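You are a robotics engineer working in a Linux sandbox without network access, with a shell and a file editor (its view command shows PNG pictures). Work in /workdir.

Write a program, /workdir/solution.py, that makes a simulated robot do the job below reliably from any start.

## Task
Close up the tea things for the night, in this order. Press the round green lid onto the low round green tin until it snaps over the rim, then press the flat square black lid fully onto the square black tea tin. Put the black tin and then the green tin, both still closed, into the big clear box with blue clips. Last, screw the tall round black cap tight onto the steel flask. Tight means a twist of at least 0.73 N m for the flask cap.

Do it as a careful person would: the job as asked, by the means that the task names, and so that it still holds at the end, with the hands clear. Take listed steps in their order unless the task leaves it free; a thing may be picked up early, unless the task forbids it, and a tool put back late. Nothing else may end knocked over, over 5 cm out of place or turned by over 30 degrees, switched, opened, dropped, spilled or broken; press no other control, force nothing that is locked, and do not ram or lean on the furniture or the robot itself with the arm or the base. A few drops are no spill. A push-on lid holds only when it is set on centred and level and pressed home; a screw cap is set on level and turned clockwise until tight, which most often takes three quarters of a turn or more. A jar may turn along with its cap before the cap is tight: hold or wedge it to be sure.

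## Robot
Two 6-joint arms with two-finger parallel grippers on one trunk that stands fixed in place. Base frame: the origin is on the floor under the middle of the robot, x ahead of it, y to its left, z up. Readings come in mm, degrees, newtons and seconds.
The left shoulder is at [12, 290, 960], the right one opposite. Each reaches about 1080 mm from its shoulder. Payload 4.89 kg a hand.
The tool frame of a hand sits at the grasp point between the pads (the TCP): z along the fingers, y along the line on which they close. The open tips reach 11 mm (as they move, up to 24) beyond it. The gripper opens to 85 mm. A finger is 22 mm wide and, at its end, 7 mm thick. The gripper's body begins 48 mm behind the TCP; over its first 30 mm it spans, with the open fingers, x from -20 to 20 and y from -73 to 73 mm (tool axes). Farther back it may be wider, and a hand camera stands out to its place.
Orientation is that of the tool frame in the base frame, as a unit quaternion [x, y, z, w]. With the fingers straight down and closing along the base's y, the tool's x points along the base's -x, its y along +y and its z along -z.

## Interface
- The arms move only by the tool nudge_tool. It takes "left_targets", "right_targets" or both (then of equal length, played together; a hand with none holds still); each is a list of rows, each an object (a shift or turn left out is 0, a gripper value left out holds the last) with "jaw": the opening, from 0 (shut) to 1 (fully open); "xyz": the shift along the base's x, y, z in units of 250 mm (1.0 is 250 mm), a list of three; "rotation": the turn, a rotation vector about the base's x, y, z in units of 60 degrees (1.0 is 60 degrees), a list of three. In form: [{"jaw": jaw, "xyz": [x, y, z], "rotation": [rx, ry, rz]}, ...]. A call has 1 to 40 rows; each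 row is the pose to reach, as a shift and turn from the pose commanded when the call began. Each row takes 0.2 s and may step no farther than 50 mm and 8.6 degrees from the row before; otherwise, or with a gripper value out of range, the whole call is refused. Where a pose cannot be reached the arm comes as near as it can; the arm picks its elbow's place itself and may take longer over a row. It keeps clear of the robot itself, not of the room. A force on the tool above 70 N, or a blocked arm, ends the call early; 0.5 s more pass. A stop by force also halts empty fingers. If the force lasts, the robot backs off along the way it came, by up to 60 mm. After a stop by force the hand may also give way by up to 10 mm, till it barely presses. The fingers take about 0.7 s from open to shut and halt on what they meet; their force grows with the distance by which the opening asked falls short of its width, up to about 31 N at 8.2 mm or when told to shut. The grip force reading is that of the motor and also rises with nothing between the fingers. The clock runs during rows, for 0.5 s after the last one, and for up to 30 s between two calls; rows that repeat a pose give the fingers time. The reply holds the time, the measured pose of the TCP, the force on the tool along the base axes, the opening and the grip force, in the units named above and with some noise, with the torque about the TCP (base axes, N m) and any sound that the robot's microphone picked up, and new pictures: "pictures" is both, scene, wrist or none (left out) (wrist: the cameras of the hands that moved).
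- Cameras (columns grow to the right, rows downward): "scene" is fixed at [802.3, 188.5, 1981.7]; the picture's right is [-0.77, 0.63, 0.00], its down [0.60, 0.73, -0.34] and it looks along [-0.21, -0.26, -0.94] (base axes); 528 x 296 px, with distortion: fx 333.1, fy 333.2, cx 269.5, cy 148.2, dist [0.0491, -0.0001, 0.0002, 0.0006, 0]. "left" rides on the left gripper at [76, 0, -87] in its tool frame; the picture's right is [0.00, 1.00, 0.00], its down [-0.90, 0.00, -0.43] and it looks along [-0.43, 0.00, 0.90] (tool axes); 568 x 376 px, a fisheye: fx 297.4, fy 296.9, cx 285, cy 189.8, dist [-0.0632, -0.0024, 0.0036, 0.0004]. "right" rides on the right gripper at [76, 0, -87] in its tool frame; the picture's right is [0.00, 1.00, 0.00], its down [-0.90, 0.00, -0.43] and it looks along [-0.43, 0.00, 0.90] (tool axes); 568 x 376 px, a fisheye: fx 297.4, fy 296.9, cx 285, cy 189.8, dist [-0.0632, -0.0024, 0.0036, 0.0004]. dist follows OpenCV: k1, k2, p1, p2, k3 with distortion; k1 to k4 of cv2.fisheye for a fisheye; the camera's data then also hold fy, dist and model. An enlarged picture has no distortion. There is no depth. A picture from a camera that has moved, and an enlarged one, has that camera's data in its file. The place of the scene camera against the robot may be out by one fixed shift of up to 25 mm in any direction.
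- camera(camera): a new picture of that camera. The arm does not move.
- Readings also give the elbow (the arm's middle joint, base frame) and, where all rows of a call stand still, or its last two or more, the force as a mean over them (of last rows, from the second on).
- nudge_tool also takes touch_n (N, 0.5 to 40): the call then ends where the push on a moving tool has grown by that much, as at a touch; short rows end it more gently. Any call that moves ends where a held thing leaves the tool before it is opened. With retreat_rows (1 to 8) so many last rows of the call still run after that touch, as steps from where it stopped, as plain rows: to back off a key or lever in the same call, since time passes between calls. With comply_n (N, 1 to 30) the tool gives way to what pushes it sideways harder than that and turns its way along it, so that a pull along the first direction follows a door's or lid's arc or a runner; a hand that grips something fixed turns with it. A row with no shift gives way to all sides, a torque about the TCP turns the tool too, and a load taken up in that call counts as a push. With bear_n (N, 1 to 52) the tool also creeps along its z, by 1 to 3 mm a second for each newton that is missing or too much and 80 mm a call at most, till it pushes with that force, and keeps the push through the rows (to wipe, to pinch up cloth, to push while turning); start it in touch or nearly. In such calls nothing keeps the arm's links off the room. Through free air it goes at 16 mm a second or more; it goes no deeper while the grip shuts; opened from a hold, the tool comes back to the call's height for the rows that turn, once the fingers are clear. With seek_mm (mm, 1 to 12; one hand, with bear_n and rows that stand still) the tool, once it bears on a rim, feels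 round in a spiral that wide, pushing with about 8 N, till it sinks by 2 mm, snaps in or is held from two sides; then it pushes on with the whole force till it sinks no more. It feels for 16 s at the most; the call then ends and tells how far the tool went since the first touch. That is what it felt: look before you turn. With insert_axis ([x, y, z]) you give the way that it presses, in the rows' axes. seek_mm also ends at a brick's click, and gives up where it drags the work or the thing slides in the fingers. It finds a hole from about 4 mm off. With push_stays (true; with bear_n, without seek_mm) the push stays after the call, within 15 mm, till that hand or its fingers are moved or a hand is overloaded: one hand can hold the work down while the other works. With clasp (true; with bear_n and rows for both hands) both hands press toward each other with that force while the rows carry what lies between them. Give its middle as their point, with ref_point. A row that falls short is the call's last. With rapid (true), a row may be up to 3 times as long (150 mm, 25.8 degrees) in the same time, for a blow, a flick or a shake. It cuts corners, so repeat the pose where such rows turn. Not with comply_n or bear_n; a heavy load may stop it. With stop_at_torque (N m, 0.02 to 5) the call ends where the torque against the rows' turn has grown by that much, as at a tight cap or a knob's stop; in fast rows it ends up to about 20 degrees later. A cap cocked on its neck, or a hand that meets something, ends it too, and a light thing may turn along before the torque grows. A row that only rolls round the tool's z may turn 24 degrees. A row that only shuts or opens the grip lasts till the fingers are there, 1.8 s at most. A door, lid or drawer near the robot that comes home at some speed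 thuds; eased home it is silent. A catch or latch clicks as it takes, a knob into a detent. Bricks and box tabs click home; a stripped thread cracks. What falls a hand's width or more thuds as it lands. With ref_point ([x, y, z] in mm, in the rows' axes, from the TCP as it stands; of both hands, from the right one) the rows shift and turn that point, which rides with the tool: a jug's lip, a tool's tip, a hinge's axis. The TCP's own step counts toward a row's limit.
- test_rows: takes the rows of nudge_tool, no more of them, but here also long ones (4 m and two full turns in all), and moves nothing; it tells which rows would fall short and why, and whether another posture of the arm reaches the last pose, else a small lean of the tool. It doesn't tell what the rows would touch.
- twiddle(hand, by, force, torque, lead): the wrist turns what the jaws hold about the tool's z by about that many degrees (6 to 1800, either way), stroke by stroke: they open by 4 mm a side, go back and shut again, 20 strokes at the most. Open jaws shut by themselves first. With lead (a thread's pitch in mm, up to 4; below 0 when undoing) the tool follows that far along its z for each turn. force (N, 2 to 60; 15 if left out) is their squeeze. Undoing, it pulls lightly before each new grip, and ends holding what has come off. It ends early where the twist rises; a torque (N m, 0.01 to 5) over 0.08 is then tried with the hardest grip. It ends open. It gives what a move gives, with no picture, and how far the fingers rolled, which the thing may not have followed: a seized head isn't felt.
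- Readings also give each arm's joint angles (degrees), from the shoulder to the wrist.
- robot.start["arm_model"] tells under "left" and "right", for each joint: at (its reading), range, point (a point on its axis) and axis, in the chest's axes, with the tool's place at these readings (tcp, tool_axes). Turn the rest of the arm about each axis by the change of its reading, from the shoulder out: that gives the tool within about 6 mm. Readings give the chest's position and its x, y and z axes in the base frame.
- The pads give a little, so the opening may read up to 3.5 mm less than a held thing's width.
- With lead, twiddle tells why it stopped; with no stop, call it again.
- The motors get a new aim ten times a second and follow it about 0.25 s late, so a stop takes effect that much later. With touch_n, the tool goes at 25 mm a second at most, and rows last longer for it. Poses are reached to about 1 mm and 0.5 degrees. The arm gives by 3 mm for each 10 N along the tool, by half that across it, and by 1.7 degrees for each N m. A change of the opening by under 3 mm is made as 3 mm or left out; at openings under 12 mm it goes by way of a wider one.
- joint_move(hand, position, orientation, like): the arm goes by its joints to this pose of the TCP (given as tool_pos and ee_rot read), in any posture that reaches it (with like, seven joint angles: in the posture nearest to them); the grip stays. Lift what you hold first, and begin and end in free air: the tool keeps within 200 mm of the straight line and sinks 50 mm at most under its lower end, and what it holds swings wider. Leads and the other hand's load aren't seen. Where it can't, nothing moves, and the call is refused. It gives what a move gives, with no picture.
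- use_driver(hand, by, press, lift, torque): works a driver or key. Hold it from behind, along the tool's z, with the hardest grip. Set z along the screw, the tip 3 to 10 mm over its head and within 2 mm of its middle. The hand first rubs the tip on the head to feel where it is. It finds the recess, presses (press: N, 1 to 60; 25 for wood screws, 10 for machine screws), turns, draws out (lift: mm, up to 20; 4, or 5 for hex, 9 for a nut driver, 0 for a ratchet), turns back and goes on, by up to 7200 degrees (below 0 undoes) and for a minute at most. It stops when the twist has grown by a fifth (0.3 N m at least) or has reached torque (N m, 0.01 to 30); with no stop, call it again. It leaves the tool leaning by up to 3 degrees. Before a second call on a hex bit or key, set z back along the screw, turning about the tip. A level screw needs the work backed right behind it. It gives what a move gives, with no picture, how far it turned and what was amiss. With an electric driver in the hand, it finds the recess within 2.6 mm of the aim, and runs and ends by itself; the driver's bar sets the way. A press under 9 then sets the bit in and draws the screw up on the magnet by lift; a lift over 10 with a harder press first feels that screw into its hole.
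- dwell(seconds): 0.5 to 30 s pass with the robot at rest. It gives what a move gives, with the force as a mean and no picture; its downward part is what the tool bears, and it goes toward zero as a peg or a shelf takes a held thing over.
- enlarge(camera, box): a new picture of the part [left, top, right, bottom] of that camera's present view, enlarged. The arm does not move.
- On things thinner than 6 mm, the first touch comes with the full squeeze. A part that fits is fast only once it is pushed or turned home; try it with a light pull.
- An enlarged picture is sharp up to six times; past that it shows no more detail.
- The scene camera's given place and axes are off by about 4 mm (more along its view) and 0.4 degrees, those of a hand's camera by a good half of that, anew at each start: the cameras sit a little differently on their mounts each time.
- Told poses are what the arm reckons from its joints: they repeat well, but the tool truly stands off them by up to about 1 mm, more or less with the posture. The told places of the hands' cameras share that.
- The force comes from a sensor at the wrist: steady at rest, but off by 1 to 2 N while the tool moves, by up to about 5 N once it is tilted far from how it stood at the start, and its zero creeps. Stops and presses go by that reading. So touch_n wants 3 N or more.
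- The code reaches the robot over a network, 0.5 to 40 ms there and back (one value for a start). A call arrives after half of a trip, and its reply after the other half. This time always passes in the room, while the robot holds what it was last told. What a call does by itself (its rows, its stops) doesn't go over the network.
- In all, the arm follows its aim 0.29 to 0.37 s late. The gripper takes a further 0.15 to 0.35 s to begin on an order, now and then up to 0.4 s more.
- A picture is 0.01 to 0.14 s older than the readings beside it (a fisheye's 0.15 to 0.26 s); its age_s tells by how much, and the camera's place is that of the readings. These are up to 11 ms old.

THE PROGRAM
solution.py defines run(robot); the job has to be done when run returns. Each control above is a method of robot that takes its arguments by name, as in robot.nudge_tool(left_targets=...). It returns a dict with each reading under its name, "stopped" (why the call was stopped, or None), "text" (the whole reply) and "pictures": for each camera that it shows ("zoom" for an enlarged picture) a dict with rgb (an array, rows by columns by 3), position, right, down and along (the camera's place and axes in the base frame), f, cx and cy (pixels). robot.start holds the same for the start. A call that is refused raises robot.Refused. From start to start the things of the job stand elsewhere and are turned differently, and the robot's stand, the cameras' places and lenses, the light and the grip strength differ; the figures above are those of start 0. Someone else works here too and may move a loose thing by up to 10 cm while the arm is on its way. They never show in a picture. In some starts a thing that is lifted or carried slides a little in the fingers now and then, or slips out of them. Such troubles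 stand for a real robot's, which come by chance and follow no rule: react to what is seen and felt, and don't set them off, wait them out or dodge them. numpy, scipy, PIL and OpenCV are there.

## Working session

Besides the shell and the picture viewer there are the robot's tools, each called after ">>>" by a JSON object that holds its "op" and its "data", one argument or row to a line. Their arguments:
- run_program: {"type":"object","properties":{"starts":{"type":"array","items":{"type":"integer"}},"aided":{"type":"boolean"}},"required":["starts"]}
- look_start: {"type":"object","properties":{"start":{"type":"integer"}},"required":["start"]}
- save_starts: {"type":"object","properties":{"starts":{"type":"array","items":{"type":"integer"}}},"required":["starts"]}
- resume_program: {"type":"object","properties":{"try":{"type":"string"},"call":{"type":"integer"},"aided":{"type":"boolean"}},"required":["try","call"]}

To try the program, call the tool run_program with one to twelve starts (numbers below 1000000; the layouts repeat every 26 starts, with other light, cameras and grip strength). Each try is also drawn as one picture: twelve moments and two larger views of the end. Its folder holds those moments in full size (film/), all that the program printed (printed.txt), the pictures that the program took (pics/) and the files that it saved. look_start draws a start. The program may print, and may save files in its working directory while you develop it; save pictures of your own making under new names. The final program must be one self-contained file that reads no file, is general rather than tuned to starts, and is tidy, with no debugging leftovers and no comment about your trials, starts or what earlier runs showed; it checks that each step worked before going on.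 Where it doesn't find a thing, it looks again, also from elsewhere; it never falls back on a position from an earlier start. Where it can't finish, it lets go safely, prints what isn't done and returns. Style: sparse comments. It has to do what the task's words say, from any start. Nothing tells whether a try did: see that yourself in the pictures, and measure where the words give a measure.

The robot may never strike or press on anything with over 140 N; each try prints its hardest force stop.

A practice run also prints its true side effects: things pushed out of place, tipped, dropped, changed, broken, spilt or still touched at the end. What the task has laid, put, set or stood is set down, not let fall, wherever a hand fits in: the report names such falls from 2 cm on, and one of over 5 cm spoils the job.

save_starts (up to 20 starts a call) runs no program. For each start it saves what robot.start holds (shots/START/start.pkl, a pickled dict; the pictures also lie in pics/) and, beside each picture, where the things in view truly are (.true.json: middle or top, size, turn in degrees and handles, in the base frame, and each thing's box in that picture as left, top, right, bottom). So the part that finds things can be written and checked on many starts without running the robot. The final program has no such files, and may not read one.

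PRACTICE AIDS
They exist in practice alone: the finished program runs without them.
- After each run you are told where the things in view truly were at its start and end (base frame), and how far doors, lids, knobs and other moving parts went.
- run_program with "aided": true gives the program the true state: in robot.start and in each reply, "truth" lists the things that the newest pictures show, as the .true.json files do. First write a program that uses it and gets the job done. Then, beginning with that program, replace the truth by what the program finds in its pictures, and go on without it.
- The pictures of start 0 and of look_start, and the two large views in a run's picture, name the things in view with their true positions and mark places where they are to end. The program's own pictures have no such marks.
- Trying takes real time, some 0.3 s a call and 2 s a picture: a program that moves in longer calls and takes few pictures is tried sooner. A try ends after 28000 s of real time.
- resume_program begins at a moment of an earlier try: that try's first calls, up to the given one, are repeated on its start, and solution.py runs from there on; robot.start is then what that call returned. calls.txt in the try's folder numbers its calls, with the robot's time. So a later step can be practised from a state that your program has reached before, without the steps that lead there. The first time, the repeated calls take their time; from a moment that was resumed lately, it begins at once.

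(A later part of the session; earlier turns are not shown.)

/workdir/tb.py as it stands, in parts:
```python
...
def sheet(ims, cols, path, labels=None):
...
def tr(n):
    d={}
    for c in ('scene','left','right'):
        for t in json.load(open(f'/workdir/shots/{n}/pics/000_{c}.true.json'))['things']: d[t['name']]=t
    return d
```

View /workdir/pics/a.png

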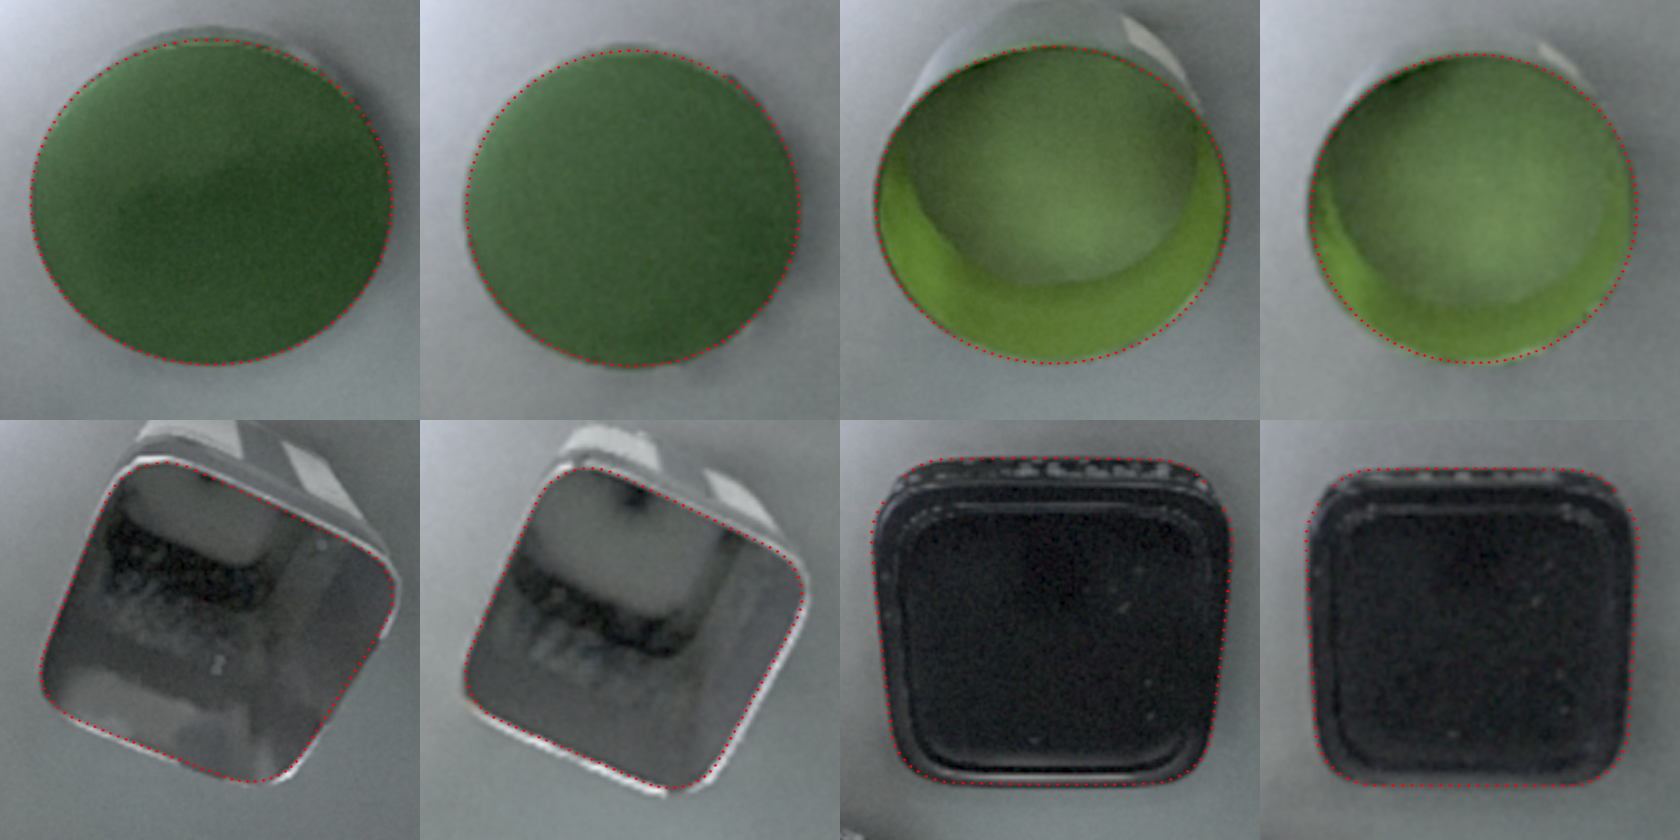

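```bash
cd /workdir; ls; ls src dev runs; cat src/00_head.py src/10_things.py src/20_arm.py
```

```text
build.sh
dev
pics
runs
shots
solution.py
src
start0
tb.py
dev:
base.py
kin.py
load.py
mk.sh
t1.py
t2.py
t3.py
test_cap.py
util.py

runs:
002_start0
003_start0
004_start12
005_start13
006_start13
007_start13
008_start13
009_start13
010_start0
011_start0
012_start26
012_start27
012_start28
012_start29
012_start30
012_start31
012_start32
012_start33
012_start34
012_start35

src:
00_head.py
10_things.py
20_arm.py
30_robot.py
40_vision.py
"""Close the two tea tins, put them into the clip box, and screw the cap onto the flask."""
import math
from dataclasses import dataclass, replace

import cv2
import numpy as np
from scipy.ndimage import gaussian_filter1d, map_coordinates
from scipy.optimize import least_squares
from scipy.spatial import Delaunay
from scipy.spatial.transform import Rotation

HANDS = ("left", "right")
UP = np.array([0.0, 0.0, 1.0])
BENCH = 850.0
OPEN = 85.0


class Trouble(Exception):
    """A step did not go as planned."""


def other(hand):
    return HANDS[hand == "left"]


def wrap(angle, period=360.0):
    return (angle + period / 2) % period - period / 2


def turn2(angle):
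    c, s = math.cos(math.radians(angle)), math.sin(math.radians(angle))
    return np.array([[c, -s], [s, c]])


# ---------------------------------------------------------------- things

@dataclass(frozen=True)
class Shape:
    """An upright prism with a rounded rectangle for its outline (mm)."""
    half_x: float
    half_y: float
    corner: float
    height: float

    @property
    def round(self):
        return self.corner >= self.half_x

    def outline(self, count):
        """Evenly spaced points of the outline, and their outward normals."""
        a, b, c = self.half_x - self.corner, self.half_y - self.corner, self.corner
        angle = np.radians(np.concatenate([np.linspace(q, q + 90, 31) for q in (0, 90, 180, 270)] + [[360]]))
        centre = np.repeat([[a, b], [-a, b], [-a, -b], [a, -b], [a, b]], [31, 31, 31, 31, 1], axis=0)
        points = centre + c * np.c_[np.cos(angle), np.sin(angle)]
        run = np.r_[0, np.cumsum(np.linalg.norm(np.diff(points, axis=0), axis=1) + 1e-9)]
        at = (np.arange(count) + 0.5) / count * run[-1]
        angle = np.interp(at, run, angle)
        points = np.c_[np.interp(at, run, points[:, 0]), np.interp(at, run, points[:, 1])]
        return points, np.c_[np.cos(angle), np.sin(angle)]

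    def distance(self, x, y):
        x, y = np.abs(x) - self.half_x + self.corner, np.abs(y) - self.half_y + self.corner
        return np.hypot(np.maximum(x, 0), np.maximum(y, 0)) + np.minimum(np.maximum(x, y), 0) - self.corner


def disc(diameter, height):
    return Shape(diameter / 2, diameter / 2, diameter / 2, height)


def square(side, corner, height):
    return Shape(side / 2, side / 2, corner, height)


@dataclass(frozen=True)
class Kind:
    body: Shape     # what a finger meets
    rim: Shape      # the top edge that a camera sees, at its height
    colour: str
    depth: float    # how far below the top the fingertips grip
    skirt: float = 0.0  # the height of a dark wall under the rim
    flare: float = 0.0  # how much wider that wall is at its lower edge


KINDS = {
    "green lid": Kind(disc(79, 13), disc(77, 13), "green", 11.5),
    "green tin": Kind(disc(72, 44), disc(71, 44), "green", 28),
    "closed green tin": Kind(disc(79, 48), disc(77, 48), "green", 22),
    "black lid": Kind(square(82, 14, 18), square(80, 16, 17), "black", 16, 17),
    "black tin": Kind(square(74, 12, 113), square(72, 12, 113), "hollow", 30),
    "closed black tin": Kind(square(82, 14, 116), square(80, 16, 115), "black", 26, 17),
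    "cap": Kind(disc(75, 46), disc(73, 46), "black", 27, 46),
    "flask": Kind(disc(78, 280), disc(52, 280), "hollow", 0),
    "capped flask": Kind(disc(78, 307), disc(73, 307), "black", 27, 46),
    "box": Kind(Shape(170, 118, 35, 100), Shape(153, 103, 38, 100), "clear", 0),
}


@dataclass(frozen=True)
class Thing:
    kind: str
    x: float
    y: float
    yaw: float = 0.0
    foot: float = BENCH

    @property
    def body(self):
        return KINDS[self.kind].body

    @property
    def rim(self):
        return KINDS[self.kind].rim

    @property
    def xy(self):
        return np.array([self.x, self.y])

    @property
    def top(self):
        return self.foot + self.body.height

    def local(self, xy):
        return (xy - self.xy) @ turn2(self.yaw)

    def distance(self, points):
        at = self.local(points[..., :2])
        side, above = self.body.distance(at[..., 0], at[..., 1]), points[..., 2] - self.top
        return np.hypot(np.maximum(side, 0), np.maximum(above, 0)) + np.minimum(np.maximum(side, above), 0)

    def hull(self):
        """Points on the surface."""
        ring = self.body.outline(16)[0] @ turn2(self.yaw).T + self.xy
        levels = np.linspace(self.foot, self.top, 2 + int(self.body.height // 60))
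        return np.concatenate([np.c_[ring, np.full(len(ring), z)] for z in levels])


# ---------------------------------------------------------------- arm geometry
# A pose is (x, y, z, spin, pitch, lean): fingers down, leant about x, pitched about y, spun about z.

FINGERS_DOWN = Rotation.from_quat([0, 1, 0, 0])
SHOULDER = np.array([60.0, 420.0, 960.0])
UPPER_ARM, FOREARM, WRIST_SIDE, WRIST, TOOL = 425.0, 392.0, 134.0, 100.0, 242.0
JOINT_LOW = np.array([-100, -60, 14, -55, 25, -168])
JOINT_HIGH = np.array([100, 105, 150, 262, 155, 168])


def mirror(hand):
    return np.array([1.0, 1.0 if hand == "left" else -1.0, 1.0])


def make_pose(xy, z, spin=0.0, pitch=0.0, lean=0.0):
    return np.array([xy[0], xy[1], z, spin, pitch, lean], float)


def raised(pose, dz):
    return pose + [0, 0, dz, 0, 0, 0]


def rotation(pose):
    return Rotation.from_euler("ZYX", pose[..., 3:] * [1, -1, 1], degrees=True) * FINGERS_DOWN


def pose_of(position, rot):
    return np.r_[position, (rot * FINGERS_DOWN.inv()).as_euler("ZYX", degrees=True) * [1, -1, 1]]


def bearing(hand, xy):
    d = xy - (SHOULDER * mirror(hand))[:2]
    return math.degrees(math.atan2(d[1], d[0]))


def unwound(hand, pose):
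    """The same pose, its spin counted the way that the last joint has to turn to it."""
    reach = max(np.linalg.norm(pose[:2] - (SHOULDER * mirror(hand))[:2]), 2 * WRIST_SIDE)
    middle = bearing(hand, pose[:2]) + mirror(hand)[1] * math.degrees(math.asin(WRIST_SIDE / reach))
    return np.r_[pose[:3], middle + wrap(pose[3] - middle), pose[4:]]


def tip_reach(opening):
    return 11 + 13 * math.sqrt(max(0.0, 1 - (opening / OPEN) ** 2))


def hand_balls(opening):
    """Balls (x, y, z, radius) that cover the hand, in tool axes: those of the fingers, and the rest."""
    h, tip = opening / 2, tip_reach(opening)
    fingers = [(x, s * (h + out), tip - back, r) for s in (-1, 1) for x in (-7, 7)
               for out, back, r in ((4, 4, 4.5), (4, 13, 5), (7, 24, 7), (9, 35, 9))]
    rest = [(x, s * y, z, 16) for s in (-1, 1) for x in (-7, 7)
            for y, z in ((h + 20, tip - 50), (h / 2 + 41, tip - 70), (58, -82))]
    rest += [(0, y, -68, 21) for y in (-22, 0, 22)]
    rest += [(0, 0, -125, 46), (0, 0, -160, 46), (-42, 0, -101, 30), (82, 0, -98, 27), (55, 0, -112, 20)]
    return np.array(fingers, float), np.array(rest, float)


def arm_links(hand, poses):
    """For each pose: whether the arm reaches it, the tool's axes, and balls that cover the arm."""
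    m = mirror(hand)
    axes = rotation(poses).as_matrix()
    along, across = axes[:, :, 2] * m, axes[:, :, 0] * m
    wrist3 = poses[:, :3] * m - TOOL * along - SHOULDER
    span = np.hypot(wrist3[:, 0], wrist3[:, 1])
    azimuth = np.arctan2(wrist3[:, 1], wrist3[:, 0]) + np.arcsin(np.minimum(WRIST_SIDE / span, 1))
    out = np.c_[np.cos(azimuth), np.sin(azimuth), 0 * azimuth]
    side = np.c_[-out[:, 1], out[:, 0], out[:, 2]]
    link = np.cross(along, side)
    sine = np.linalg.norm(link, axis=1) + 1e-9
    link /= sine[:, None]
    wrist2 = wrist3 - WRIST * link
    a, b = (wrist2 * out).sum(1), wrist2[:, 2]
    bend = np.arccos(np.clip((a * a + b * b - UPPER_ARM ** 2 - FOREARM ** 2) / (2 * UPPER_ARM * FOREARM), -1, 1))
    lift = np.arctan2(a, b) - np.arctan2(FOREARM * np.sin(bend), UPPER_ARM + FOREARM * np.cos(bend))
    nod = np.arctan2(link[:, 2], (link * out).sum(1)) + lift + bend
    roll = np.arctan2((np.cross(link, across) * along).sum(1), -(link * across).sum(1))
    joints = np.degrees(np.c_[-azimuth, lift, bend, nod, np.arctan2(sine, -(side * along).sum(1)), roll])
    reached = ((joints > JOINT_LOW) & (joints < JOINT_HIGH)).all(1) & (span > 260)
    elbow = UPPER_ARM * (np.sin(lift)[:, None] * out + np.cos(lift)[:, None] * UP)
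    wrist1 = wrist2 + WRIST_SIDE * side
    limbs = [(-138 * side, elbow - 138 * side, 6, 70), (elbow - 150 * side, elbow + 10 * side, 3, 72),
             (elbow - 7 * side, wrist1 - 7 * side, 10, 54), (wrist1 + 22 * side, wrist2, 5, 54),
             (wrist2 - 25 * link, wrist3, 4, 54), (wrist3 - 35 * along, wrist3 + 50 * along, 3, 52)]
    centres = np.stack([p + (q - p) * t for p, q, count, _ in limbs for t in np.linspace(0, 1, count)], 1)
    radii = np.concatenate([np.full(count, float(r)) for _, _, count, r in limbs])
    return reached, axes, (centres + SHOULDER) * m, radii


def robot_balls(hand, poses, balls):
    reached, axes, centres, radii = arm_links(hand, poses)
    tool = poses[:, None, :3] + balls[:, :3] @ axes.transpose(0, 2, 1)
    return reached, np.concatenate([tool, centres], 1), np.r_[balls[:, 3], radii]


def sampled(corners, step=20.0):
    """Poses along straight legs, about a step apart; a degree counts as 3 mm."""
    poses = [corners[0][None]]
    for a, b in zip(corners, corners[1:]):
        count = max(1, math.ceil(leg_length(a, b) / step))
        poses.append(a + (b - a) * np.arange(1, count + 1)[:, None] / count)
    return np.concatenate(poses)


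def leg_length(a, b):
    d = b - a
    return math.hypot(math.hypot(*d[:3]), 3 * math.hypot(*d[3:]))


class Space:
    """The room as one arm meets it."""

    def __init__(self, hand, things, other_pose=None, opening=OPEN, load=None, target=None):
        self.hand, self.things, self.target = hand, list(things), target
        fingers, rest = hand_balls(opening)
        carried = np.zeros((0, 4)) if load is None else np.c_[load, np.zeros(len(load))]
        self.balls = np.concatenate([fingers, carried, rest])
        self.touching, self.in_hand = len(fingers) + len(carried), len(self.balls)
        self.other = None
        if other_pose is not None:
            balls = np.concatenate(hand_balls(OPEN))
            _, centres, radii = robot_balls(other(hand), other_pose[None], balls[balls[:, 3] > 8])
            self.other = centres[0], radii

    def gaps(self, poses, bench=False):
        """The least gap at each pose (-inf out of reach). The fingers and their load may touch the
        target, and the bench too unless `bench` is set."""
        poses = np.atleast_2d(poses)
        reached, centres, radii = robot_balls(self.hand, poses, self.balls)
        gap = centres[..., 2] - BENCH
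        if not bench:
            gap[:, :self.touching] = np.inf
        for thing in self.things:
            gap = np.minimum(gap, thing.distance(centres))
        if self.target is not None:
            gap[:, self.in_hand - 5:] = np.minimum(gap, self.target.distance(centres))[:, self.in_hand - 5:]
        gap = (gap - radii).min(1)
        if self.other is not None:
            theirs, their_radii = self.other
            ours, our_radii = centres[:, radii > 8], radii[radii > 8]
            apart = (ours ** 2).sum(2)[..., None] - 2 * ours @ theirs.T + (theirs ** 2).sum(1)
            gap = np.minimum(gap, (np.sqrt(apart) - their_radii - our_radii[:, None]).min((1, 2)) - 10)
        return np.where(reached, gap, -np.inf)

    def gap(self, *corners):
        return self.gaps(sampled(corners, 12.0)).min()

    def route(self, start, goal, keep_low=False):
        """Corners of a short, clear way between two poses, or None."""
        start, goal = unwound(self.hand, start), unwound(self.hand, goal)
        ends = self.gaps(np.array([start, goal]), bench=True)
        if ends[1] == -np.inf:
            return None
        shoulder = (SHOULDER * mirror(self.hand))[:2]
        rng = np.random.default_rng(0)

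        def via(pose, z, pull=0.0, spin=None):
            inward = (shoulder - pose[:2]) / np.linalg.norm(shoulder - pose[:2])
            return np.r_[pose[:2] + pull * inward, max(z, pose[2]), pose[3] if spin is None else spin, pose[4:]]

        def length(way):
            climb = max(p[2] for p in way) - max(start[2], goal[2])
            return sum(leg_length(a, b) + 15 for a, b in zip(way, way[1:])) + (4 * climb if keep_low else 0)

        def penalty(way):
            poses = sampled(way)
            gaps = self.gaps(poses, bench=True)
            run = np.arange(len(poses)) * 20.0
            need = np.minimum(np.minimum(ends[0] - 1 + 0.06 * run, ends[1] - 1 + 0.06 * run[::-1]), 12)
            if (gaps[1:] < np.maximum(need[1:], -40)).any():
                return np.inf
            return 0.08 * (np.clip(28 - gaps[1:], 0, 40) ** 2).sum()

        low = min(start[2], goal[2])
        levels = low + np.array([0, 25, 50, 90, 140, 200, 270, 340])
        plain = [[start, goal]] + [[start, via(start, z, pull), via(goal, z, pull), goal]
                                   for z in levels for pull in (0, 120)]
        best, best_cost = None, np.inf
        for batch in range(8):
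            ways = plain if batch == 0 else []
            for _ in range(0 if batch == 0 else 90):
                z = rng.choice(levels)
                middle = start + (goal - start) * rng.uniform()
                middle[:3] = np.r_[middle[:2] + rng.normal(0, 70 + 20 * batch, 2), z]
                middle[3:] = start[3:] + (goal[3:] - start[3:]) * rng.choice([0, 0.5, 1])
                ends_up = [via(p, p[2] + (z - p[2]) * rng.choice([0, 0.5, 1]), rng.choice([0, 0, 60, 160]))
                           for p in (start, goal)]
                ways.append([start, ends_up[0], middle, ends_up[1], goal])
            for way in sorted(([w[0]] + [b for a, b in zip(w, w[1:]) if leg_length(a, b) > 0.01] for w in ways),
                              key=length):
                if length(way) >= best_cost:
                    break
                cost = length(way) + penalty(way)
                if cost < best_cost:
                    best, best_cost = way, cost
            if best is not None and (batch >= 2 or best_cost < length([start, goal]) + 250):
                break
        return best
```

```bash
cd /workdir; cat src/30_robot.py src/40_vision.py; cat dev/load.py dev/util.py dev/mk.sh tb.py dev/t3.py; cat solution.py | tail -40
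```

```text
# ---------------------------------------------------------------- the robot's calls

class Body:
    """Sends motions and keeps the newest readings."""

    def __init__(self, robot):
        self.robot = robot
        self.readings = dict(robot.start)
        self.aim = {hand: self.pose(hand) for hand in HANDS}

    def call(self, name, **args):
        try:
            reply = getattr(self.robot, name)(**args)
        except self.robot.Refused as refusal:
            raise Trouble(f"{name} was refused: {refusal}") from refusal
        self.readings.update(reply)
        return reply

    def pose(self, hand):
        rot = Rotation.from_quat(self.readings[f"{hand}_ee_rot"])
        return unwound(hand, pose_of(self.readings[f"{hand}_tool_pos"], rot))

    def width(self, hand):
        return self.readings[f"{hand}_grip_width"]

    def play(self, hand, poses, jaw=None, **options):
        """One call through the poses."""
        origin, back = self.aim[hand][:3], rotation(self.aim[hand]).inv()
        rows = [{"xyz": ((pose[:3] - origin) / 250).tolist(),
                 "rotation": ((rotation(pose) * back).as_rotvec(degrees=True) / 60).tolist(),
                 **({} if jaw is None else {"jaw": jaw})} for pose in poses]
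        reply = self.call("nudge_tool", **{f"{hand}_targets": rows}, **options)
        there = self.pose(hand)
        astray = np.linalg.norm(there[:3] - poses[-1][:3]) > 8
        self.aim[hand] = there if reply["stopped"] or astray or "bear_n" in options else unwound(hand, poses[-1])
        return reply

    def follow(self, hand, corners, step=36.0, **options):
        """Go along straight legs, easing into and out of each."""
        poses, at = [], self.aim[hand]
        for corner in corners:
            corner = unwound(hand, corner)
            d = corner - at
            steps = max(np.linalg.norm(d[:3]) / step, np.abs(d[3:]).sum() / min(8.0, step / 4))
            speeds = np.r_[0.4, np.ones(max(0, math.ceil(steps - 0.8))), 0.4]
            poses += [at + d * t for t in np.cumsum(speeds) / speeds.sum()]
            at = corner
        poses.append(at)
        while poses:
            count = min(len(poses), 40)
            swing = np.abs(np.array(poses[:count])[:, 3:] - self.aim[hand][3:]).sum(1)
            count = max(1, int((np.maximum.accumulate(swing) < 170).sum()))
            reply = self.play(hand, poses[:count], **options)
            if reply["stopped"]:
                raise Trouble(f"the {hand} arm was {reply['stopped']}")
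            poses = poses[count:]
        if np.linalg.norm(self.pose(hand)[:3] - at[:3]) > 8:
            raise Trouble(f"the {hand} arm fell short")

    def settle(self, hand, pose, within=0.35):
        """Trim the aim until the measured pose is the wanted one."""
        for _ in range(4):
            now = self.pose(hand)
            shift, turn = pose[:3] - now[:3], rotation(pose) * rotation(now).inv()
            if np.linalg.norm(shift[:2]) < within and math.degrees(turn.magnitude()) < 1.5 * within:
                break
            aim = self.aim[hand]
            self.play(hand, [pose_of(aim[:3] + 0.8 * shift, turn ** 0.8 * rotation(aim))] * 2)

    def feel(self, hand, shift, force, step=4.0):
        """Move straight until the push has grown by `force`; the reply's "stopped" tells of a touch."""
        count = min(40, max(1, math.ceil(np.linalg.norm(shift) / step)))
        poses = [self.aim[hand] + np.r_[shift, 0, 0, 0] * (i + 1) / count for i in range(count)]
        return self.play(hand, poses, touch_n=force)

    def jaws(self, hand, opening):
        self.play(hand, [self.aim[hand]] * 3, jaw=opening / OPEN)
        return self.width(hand)


# ---------------------------------------------------------------- pictures

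LENS = np.array([76.0, 0.0, -87.0])
LENS_AXES = np.array([[0, 1, 0], [-0.902, 0, -0.432], [-0.432, 0, 0.902]])


class View:
    """A picture with its camera. `mount` is the camera's estimated error: a turn (degrees) and a shift."""

    def __init__(self, picture, mount, opening=None):
        self.camera, self.mount = picture, mount
        self.position = np.asarray(picture["position"], float)
        self.axes = np.array([picture["right"], picture["down"], picture["along"]], float)
        self.colour = cv2.GaussianBlur(picture["rgb"].astype(np.float32), (0, 0), 0.7)
        self.tone = np.log(self.colour + 14)
        slope = np.hypot(cv2.Sobel(self.tone, -1, 1, 0), cv2.Sobel(self.tone, -1, 0, 1)) / 8
        self.contrast = np.sqrt((slope ** 2).mean(2))
        self.free = np.zeros(self.contrast.shape, np.uint8)
        self.free[2:-2, 2:-2] = 1
        if opening is not None:
            rows, columns = np.indices(self.free.shape)
            self.free[np.hypot(columns - picture["cx"], rows - picture["cy"]) > 0.94 * picture["f"]] = 0
            links = [(0, s * y, z, 15) for s in (-1, 1) for y, z in ((opening / 2 + 4, -30), (38, -42), (26, -55))]
            for ball in np.concatenate([*hand_balls(opening), links]):
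                if ball[2] > -75:
                    centre = self.position + LENS_AXES @ (ball[:3] - LENS) @ self.axes
                    radius = picture["f"] * (ball[3] + 1.5) / np.linalg.norm(centre - self.position)
                    cv2.circle(self.free, np.int32(self.project(centre)).tolist(), int(radius), 0, -1)

    def project(self, points, mount=None):
        mount = self.mount if mount is None else mount
        axes = Rotation.from_rotvec(mount[:3], degrees=True).as_matrix() @ self.axes
        x, y, z = np.moveaxis((points - self.position) @ axes.T + mount[3:], -1, 0)
        c, k = self.camera, self.camera.get("dist", np.zeros(5))
        if c.get("model") == "fisheye":
            r = np.hypot(x, y) + 1e-9
            t = np.minimum(np.arctan2(r, z), 1.3)
            scale = t * (1 + t * t * (k[0] + t * t * (k[1] + t * t * (k[2] + t * t * k[3])))) / r
            a, b = x * scale, y * scale
        else:
            a, b = np.clip(x / np.maximum(z, 1), -2, 2), np.clip(y / np.maximum(z, 1), -2, 2)
            r2 = a * a + b * b
            scale = 1 + r2 * (k[0] + r2 * (k[1] + r2 * k[4]))
            a, b = (a * scale + 2 * k[2] * a * b + k[3] * (r2 + 2 * a * a),
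                    b * scale + 2 * k[3] * a * b + k[2] * (r2 + 2 * b * b))
        return np.stack([c["cx"] + c["f"] * a, c["cy"] + c.get("fy", c["f"]) * b], -1)

    @staticmethod
    def read(image, pixels):
        pixels = pixels.astype(np.float32)
        return cv2.remap(image, pixels[..., 0], pixels[..., 1], cv2.INTER_LINEAR)

    def hide(self, points):
        """Mask what lies behind these points' hull."""
        cv2.fillConvexPoly(self.free, cv2.convexHull(np.int32(self.project(points))), 0)


def colour_match(name, rgb, around):
    """How well a mean colour, and the grey level around it, fit a kind of thing (0 to 1)."""
    red, green, blue = np.moveaxis(rgb, -1, 0)
    total = red + green + blue + 12
    greenness = (green - np.maximum(red, blue)) / total
    chroma = (rgb.max(-1) - rgb.min(-1)) / total
    shade = total / (3 * around + 12)
    if name == "green":
        return np.clip((greenness - 0.025) / 0.05, 0, 1)
    plain = np.clip((0.075 - greenness) / 0.03, 0, 1) * np.clip((0.26 - chroma) / 0.08, 0, 1)
    if name == "black":
        return plain * np.clip((0.9 - shade) / 0.25, 0, 1)
    return plain * np.clip((1.35 - shade) / 0.4, 0, 1) if name == "hollow" else plain


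def search(views, kind, low, high, cell=2.5, foot=BENCH, best=4):
    """The likeliest places of a kind of thing in a region, as (score, Thing): where the pictures,
    laid into the plane of its rim, show that rim and its colour."""
    rim, colour = KINDS[kind].rim, KINDS[kind].colour
    half = int(math.hypot(rim.half_x, rim.half_y) / cell) + 8
    xs, ys = (np.arange(a - half * cell, b + half * cell, cell) for a, b in zip(low, high))
    plane = np.stack(np.broadcast_arrays(xs[:, None], ys, foot + rim.height), -1)
    grid = np.arange(-half, half + 1) * cell
    radius = np.hypot(*np.meshgrid(grid, grid))

    def blend(image, kernel):
        return cv2.filter2D(image, -1, (kernel / kernel.sum()).astype(np.float32), borderType=cv2.BORDER_CONSTANT)

    edges, seen = np.zeros(plane.shape[:2] + (2,), np.float32), np.zeros(plane.shape[:2], np.float32)
    match, weight = seen.copy(), seen.copy()
    for view in views:
        pixels = view.project(plane)
        free = cv2.erode(view.read(view.free, pixels), np.ones((3, 3))).astype(np.float32)
        if not free.any():
            continue
        pixel = np.linalg.norm(view.position - plane.mean((0, 1))) / view.camera["f"]
        tone = view.read(cv2.GaussianBlur(view.tone, (0, 0), max(0.3, 0.4 * cell / pixel)), pixels)
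        gx, gy = cv2.Sobel(tone, -1, 0, 1), cv2.Sobel(tone, -1, 1, 0)
        doubled = np.stack([(gx * gx - gy * gy).sum(2), (2 * gx * gy).sum(2)], -1)
        contrast = cv2.dilate(view.contrast, np.ones((int(cell / pixel) + 1,) * 2))
        strength = view.read(contrast ** 2 / (contrast ** 2 + 0.03 ** 2), pixels)
        edges += doubled * (free * strength / (np.linalg.norm(doubled, axis=2) + 1e-6))[..., None]
        seen += free
        inside, ring = radius < 0.8 * rim.half_y, abs(radius - rim.half_x - 14) < 6
        rgb, cover = view.read(view.colour, pixels) * free[..., None], blend(free, inside)
        around = blend(rgb.mean(2), ring) / (blend(free, ring) + 1e-3)
        match += cover * colour_match(colour, blend(rgb, inside) / (cover[..., None] + 1e-3), around)
        weight += cover
    match = np.maximum(match, 0) / np.maximum(weight, 0.3)

    period = 90 if rim.half_x == rim.half_y else 180
    yaws = [0.0] if rim.round else np.arange(-period / 2, period / 2, 3.0 if period == 180 else 6.0)
    points, normals = rim.outline(int(16 * (rim.half_x + rim.half_y) / cell))
    scores = []
    for yaw in yaws:
        at = tuple(np.round(points @ turn2(yaw).T / cell + half).astype(int).T)
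        facing = 2 * (np.arctan2(normals[:, 1], normals[:, 0]) + math.radians(yaw))
        kernels = np.zeros((3, len(grid), len(grid)), np.float32)
        for kernel, values in zip(kernels, (np.cos(facing), np.sin(facing), 1.0)):
            np.add.at(kernel, at, values / len(points))
        along, across, cover = (cv2.filter2D(image, -1, kernel, borderType=cv2.BORDER_CONSTANT)
                                for image, kernel in zip((edges[..., 0], edges[..., 1], seen), kernels))
        scores.append((along + across) / np.maximum(cover + 0.15 * (len(views) - 1), 0.7))
    scores = np.array(scores)[:, half:-half, half:-half]
    peak = scores.max(0) * match[half:-half, half:-half]
    found = []
    for _ in range(best):
        i, j = np.unravel_index(peak.argmax(), peak.shape)
        if peak[i, j] <= 0:
            break
        found.append((float(peak[i, j]), Thing(kind, xs[half + i], ys[half + j], yaws[scores[:, i, j].argmax()], foot)))
        cv2.circle(peak, (int(j), int(i)), int(35 / cell), 0, -1)
    return found


def outline_points(kind, turn, top, eye, count=120):
    """The sharpest edge of a thing whose top face has this turn (a matrix) and middle, in the thing's
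    own axes: the rim, or the lower edge where a dark wall faces the eye. Also the outward normals."""
    spec = KINDS[kind]
    points, normals = (np.c_[a, np.zeros(count)] for a in spec.rim.outline(count))
    if spec.skirt:
        facing = (((eye - top) @ turn - points) * normals).sum(1) > 0
        points[facing] += spec.flare * normals[facing] - spec.skirt * UP
    return points, normals


def find_edges(view, points, normals, reach):
    """For each point, the pixel of the best edge within `reach` mm across the outline, the direction
    across it, and a weight that is 0 where no edge shows."""
    pixels = view.project(points)
    tangent = view.project(points + np.cross(normals, np.cross(normals[0], normals[len(normals) // 4]))) - pixels
    across = tangent[:, ::-1] * [1, -1] / np.linalg.norm(tangent, axis=1, keepdims=True)
    scale = ((view.project(points + normals) - pixels) * across).sum(1)
    across *= np.sign(scale)[:, None]
    span = max(1.5, reach * np.median(np.abs(scale)))
    offsets = np.arange(-math.ceil(span) - 3, math.ceil(span) + 3.01, 0.25)
    probes = pixels[:, None] + offsets[:, None] * across[:, None]
    sideways = 0.9 * across[:, None, ::-1] * [1, -1]
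    profile = sum(view.read(view.tone, probes + k * sideways) for k in (-1, 0, 1)) / 3
    slope = 4 * gaussian_filter1d(profile, 2.0, axis=1, order=1)
    power = np.sqrt((slope ** 2).mean(2))
    peaks = (power >= np.roll(power, 1, 1)) & (power > np.roll(power, -1, 1)) & (np.abs(offsets) <= span)
    merit = peaks * np.sqrt(power) * np.exp(-0.5 * (offsets / span) ** 2)
    row, at = np.arange(len(points)), np.clip(merit.argmax(1), 1, len(offsets) - 2)
    before, here, after = (power[row, at + k] for k in (-1, 0, 1))
    offset = offsets[at] + 0.125 * np.clip((before - after) / np.minimum(before - 2 * here + after, -1e-9), -1, 1)
    visible = view.read(view.free, pixels[None])[0] > 0
    weight = visible * merit.any(1) * np.clip((here - 0.012) / 0.04, 0, 1)
    return pixels + offset[:, None] * across, across, weight, visible


def fit_outline(views, kind, place, start, spread, reaches=(5.0, 2.5, 1.2), own_mounts=False):
    """Fit parameters so that a thing's outline lies on the pictures' edges. `place` makes the turn and
    the middle of its top face of them; `spread` is how far each may plausibly be from `start`. With
    `own_mounts` the last six are the camera's mount. Gives them, and the share of the outline that fits."""
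    start, spread = np.array(start, float), np.array(spread, float)
    params = start.copy()
    for reach in reaches:
        turn, top = place(params)
        found = []
        for view in views:
            if own_mounts:
                view.mount = params[-6:]
            points, normals = outline_points(kind, turn, top, view.position)
            found.append((view, points, *find_edges(view, points @ turn.T + top, normals @ turn.T, reach)))

        def misses(p):
            turn, top = place(p)
            return np.concatenate([((view.project(points @ turn.T + top, p[-6:] if own_mounts else None) - edges)
                                    * across).sum(1) for view, points, edges, across, _, _ in found])

        weight, visible = (np.concatenate([f[i] for f in found]) for i in (4, 5))
        soft = 0.6 * reach

        def residuals(p):
            miss = misses(p)
            return np.r_[0.4 * weight * miss / np.sqrt(1 + (miss / soft) ** 2) ** 0.8, (p - start) / spread]

        params = least_squares(residuals, params, x_scale=np.minimum(spread, 1.0), max_nfev=15).x
    fits = (weight > 0.2) & (np.abs(misses(params)) < 1.3)
    return params, fits.sum() / max(visible.sum(), 0.5 * len(visible))


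def turn3(yaw, tilt_x=0.0, tilt_y=0.0):
    return Rotation.from_euler("ZXY", [yaw, tilt_x, tilt_y], degrees=True).as_matrix()


def refine(views, thing):
    """The exact place of a standing thing, and how well its outline fits."""
    z = thing.foot + thing.rim.height
    (x, y, yaw), quality = fit_outline(
        views, thing.kind, lambda p: (turn3(p[2]), np.r_[p[:2], z]),
        [thing.x, thing.y, thing.yaw], [20, 20, 0.01 if thing.rim.round else 20])
    return replace(thing, x=x, y=y, yaw=yaw), quality
import sys, glob, time; sys.path[:0]=['/workdir','/workdir/dev']
from tb import *
exec(''.join(open(f).read() for f in sorted(glob.glob('/workdir/src/[0-9]*.py'))))
np.set_printoptions(precision=2,suppress=True,linewidth=200)
def mkview(s, mount=None, opening=85):
    tag,p,l=s
    return View(p,np.zeros(6) if mount is None else mount, opening if p.get('model')=='fisheye' else None)
def layout(n):
    t=tr(n%26); bx,by=t['clip box']['centre'][:2]
    T=lambda k,n:Thing(k,*t[n]['centre'][:2],t[n]['yaw'])
    return {'green lid':Thing('green lid',bx-196,by+310),'black lid':Thing('black lid',bx-146,by+620),'cap':Thing('cap',bx-46,by+230),
      'green tin':T('green tin','matcha tin'),'black tin':T('black tin','tea tin'),'flask':T('flask','steel flask'),'box':Thing('box',bx+4,by)}

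import pickle
def brief(rep, h='left'):
    o = 'right_' if h == 'left' else 'left_'
    return ' | '.join(l for l in rep['text'].split('\n') if not any(k in l for k in (o, 'chest', 'elbow', 'truth', 'allow', 'so far'))).replace(h + '_', '')
SAVED = []
def pic(b, h, tag, *names):
    rep = b.call('camera', camera=h)
    SAVED.append((tag, rep['pictures'][h], {k: v for k, v in rep.items() if k != 'pictures'}))
    pickle.dump(SAVED, open('saved.pkl', 'wb'))
    print(tag, [(t['name'], t['centre'], t['yaw'], t['tilt']) for t in rep['truth'] if t['name'] in names])
def go(b, W, h, pose, load=None, **kw):
    way = Space(h, W.values(), b.pose(other(h)), load=load).route(b.aim[h], pose, keep_low=load is not None)
    print('way', h, None if way is None else np.round(way).tolist())
    b.follow(h, way[1:], **kw)
def load_of(thing, pose):
    return rotation(pose).inv().apply(thing.hull() - pose[:3])

#!/bin/bash
cd /workdir; cat src/00_head.py src/10_things.py src/20_arm.py src/30_robot.py dev/util.py - > solution.py
import pickle, json, numpy as np, cv2
from PIL import Image
def sheet(ims, cols, path, labels=None):
    h=max(i.shape[0] for i in ims); w=max(i.shape[1] for i in ims)
    rows=(len(ims)+cols-1)//cols
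    S=np.zeros((rows*h,cols*w,3),np.uint8)
    for k,i in enumerate(ims):
        i=np.ascontiguousarray(i).copy()
        if labels: cv2.putText(i,str(labels[k]),(4,16),0,0.6,(255,0,255),2)
        S[k//cols*h:k//cols*h+i.shape[0],k%cols*w:k%cols*w+i.shape[1]]=i
    Image.fromarray(S).save(path)
def st(n): return pickle.load(open(f'/workdir/shots/{n}/start.pkl','rb'))
def tr(n):
    d={}
    for c in ('scene','left','right'):
        for t in json.load(open(f'/workdir/shots/{n}/pics/000_{c}.true.json'))['things']: d[t['name']]=t
    return d
from load import *
S=pickle.load(open('runs/003_start0/saved.pkl','rb'))
L=layout(0)
def draw(v,kind,turn,top,z=3,reach=1.5):
    pts,nr=outline_points(kind,turn,top,v.position)
    P=pts@turn.T+top; u=v.project(P); c=u.mean(0).astype(int); r=int(np.abs(u-c).max())+12; z=420/(2*r)
    M=np.array([[z,0,-(c[0]-r)*z],[0,z,-(c[1]-r)*z]])
    im=cv2.warpAffine(v.camera['rgb'],M,(420,420),flags=cv2.INTER_CUBIC); im=(255*(im/255.)**.6).astype(np.uint8)
    e,a,w,vis=find_edges(v,P,nr@turn.T,reach)
    for p,q,ww in zip(u,e,w):
        cv2.circle(im,np.int32((M@np.r_[p,1])*16).tolist(),12,(255,0,0),-1,cv2.LINE_AA,4)
    return im
if __name__=='__main__':
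  ims=[]; mount=np.zeros(6)
  for tag,kind in (('glid','green lid'),('gtin','green tin'),('btin','black tin'),('blid','black lid')):
    V=[mkview(s,mount) for s in S if s[0]==tag]; t=L[kind]; K0=KINDS[kind]
    res=[]
    for d in np.arange(-3,3.1,.5):
      for dc in ((0,) if t.rim.round else (-3,0,3)):
        r=K0.rim; KINDS[kind]=replace(K0,rim=Shape(r.half_x+d/2,r.half_y+d/2,r.corner+d/2+dc,r.height))
        p,q=fit_outline(V,kind,lambda p:(turn3(p[2]),np.r_[p[:2],850+r.height+p[3]]),[t.x,t.y,t.yaw,0,*mount],[20,20,20,3,.3,.3,.3,2.5,2.5,2.5],reaches=(5,2.5,1.2,.8),own_mounts=True)
        res.append((q,d,dc,p,KINDS[kind]))
    res.sort(key=lambda r:-r[0])
    for q,d,dc,p,_ in res[:5]: print(kind,round(q,2),2*r.half_x+d,dc,p-np.r_[t.x,t.y,t.yaw,np.zeros(7)])
    q,d,dc,p,KINDS[kind]=res[0]
    for v in V: v.mount=p[-6:]
    ims+=[draw(V[i],kind,turn3(p[2]),np.r_[p[:2],850+r.height+p[3]]) for i in (0,2)]
  sheet(ims,4,'pics/a.png')
            self.play(hand, [pose_of(aim[:3] + 0.8 * shift, turn ** 0.8 * rotation(aim))] * 2)

    def feel(self, hand, shift, force, step=4.0):
        """Move straight until the push has grown by `force`; the reply's "stopped" tells of a touch."""
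        count = min(40, max(1, math.ceil(np.linalg.norm(shift) / step)))
        poses = [self.aim[hand] + np.r_[shift, 0, 0, 0] * (i + 1) / count for i in range(count)]
        return self.play(hand, poses, touch_n=force)

    def jaws(self, hand, opening):
        self.play(hand, [self.aim[hand]] * 3, jaw=opening / OPEN)
        return self.width(hand)

import pickle
def brief(rep, h='left'):
    o = 'right_' if h == 'left' else 'left_'
    return ' | '.join(l for l in rep['text'].split('\n') if not any(k in l for k in (o, 'chest', 'elbow', 'truth', 'allow', 'so far'))).replace(h + '_', '')
SAVED = []
def pic(b, h, tag, *names):
    rep = b.call('camera', camera=h)
    SAVED.append((tag, rep['pictures'][h], {k: v for k, v in rep.items() if k != 'pictures'}))
    pickle.dump(SAVED, open('saved.pkl', 'wb'))
    print(tag, [(t['name'], t['centre'], t['yaw'], t['tilt']) for t in rep['truth'] if t['name'] in names])
def go(b, W, h, pose, load=None, **kw):
    way = Space(h, W.values(), b.pose(other(h)), load=load).route(b.aim[h], pose, keep_low=load is not None)
    print('way', h, None if way is None else np.round(way).tolist())
    b.follow(h, way[1:], **kw)
def load_of(thing, pose):
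    return rotation(pose).inv().apply(thing.hull() - pose[:3])

def run(robot):
    b = Body(robot)
    for c in ('left', 'right', 'scene'):
        SAVED.append(('start', robot.start['pictures'][c], {k: v for k, v in robot.start.items() if k != 'pictures'}))
    b.follow('left', [make_pose((300, 560), 1250)], step=48)
    for p in (make_pose((430, -200), 1300), make_pose((680, -170), 1300, 0, 15), make_pose((600, -60), 1380, 0, 35)):
        b.follow('right', [p], step=48); pic(b, 'right', 'right')
    b.follow('right', [make_pose((300, -560), 1250)], step=48)
    pic(b, 'scene', 'scene')
    for p in (make_pose((430, 260), 1300), make_pose((680, 250), 1300, 0, 15), make_pose((600, 160), 1380, 0, 35)):
        b.follow('left', [p], step=48); pic(b, 'left', 'left')
```

```bash
cd /workdir; rm -f pics/a.png; python -c "
from tb import *
S=pickle.load(open('runs/012_start26/saved.pkl','rb'))
sheet([s[1]['rgb'] for s in S],3,'pics/a.png',[s[0] for s in S])
print(json.dumps(tr(0),indent=0)[:3000].replace('\n',' '))
"
```

```text
{ "matcha tin": { "name": "matcha tin", "centre": [ 563.0, 86.0, 872.0 ], "size": [ 72.0, 72.0, 44.0 ], "yaw": -176.0, "tilt": 0, "foot_top_z": [ 850.0, 894.0 ], "box": [ 387, 192, 426, 233 ] }, "tea tin": { "name": "tea tin", "centre": [ 753.0, 196.0, 906.0 ], "size": [ 74.0, 74.0, 113.0 ], "yaw": 65.0, "tilt": 0, "foot_top_z": [ 850.0, 963.0 ], "box": [ 419, 252, 462, 300 ] }, "clip box": { "name": "clip box", "centre": [ 796.0, -350.0, 900.0 ], "size": [ 226.0, 336.0, 100.0 ], "yaw": -90.0, "tilt": 0, "foot_top_z": [ 850.0, 950.0 ], "box": [ 160, 244, 261, 356 ] }, "steel flask": { "name": "steel flask", "centre": [ 939.0, -90.0, 990.0 ], "size": [ 78.0, 78.0, 280.0 ], "yaw": 61.0, "tilt": 0, "foot_top_z": [ 850.0, 1130.0 ], "box": [ 298, 316, 333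, 359 ] } }
```

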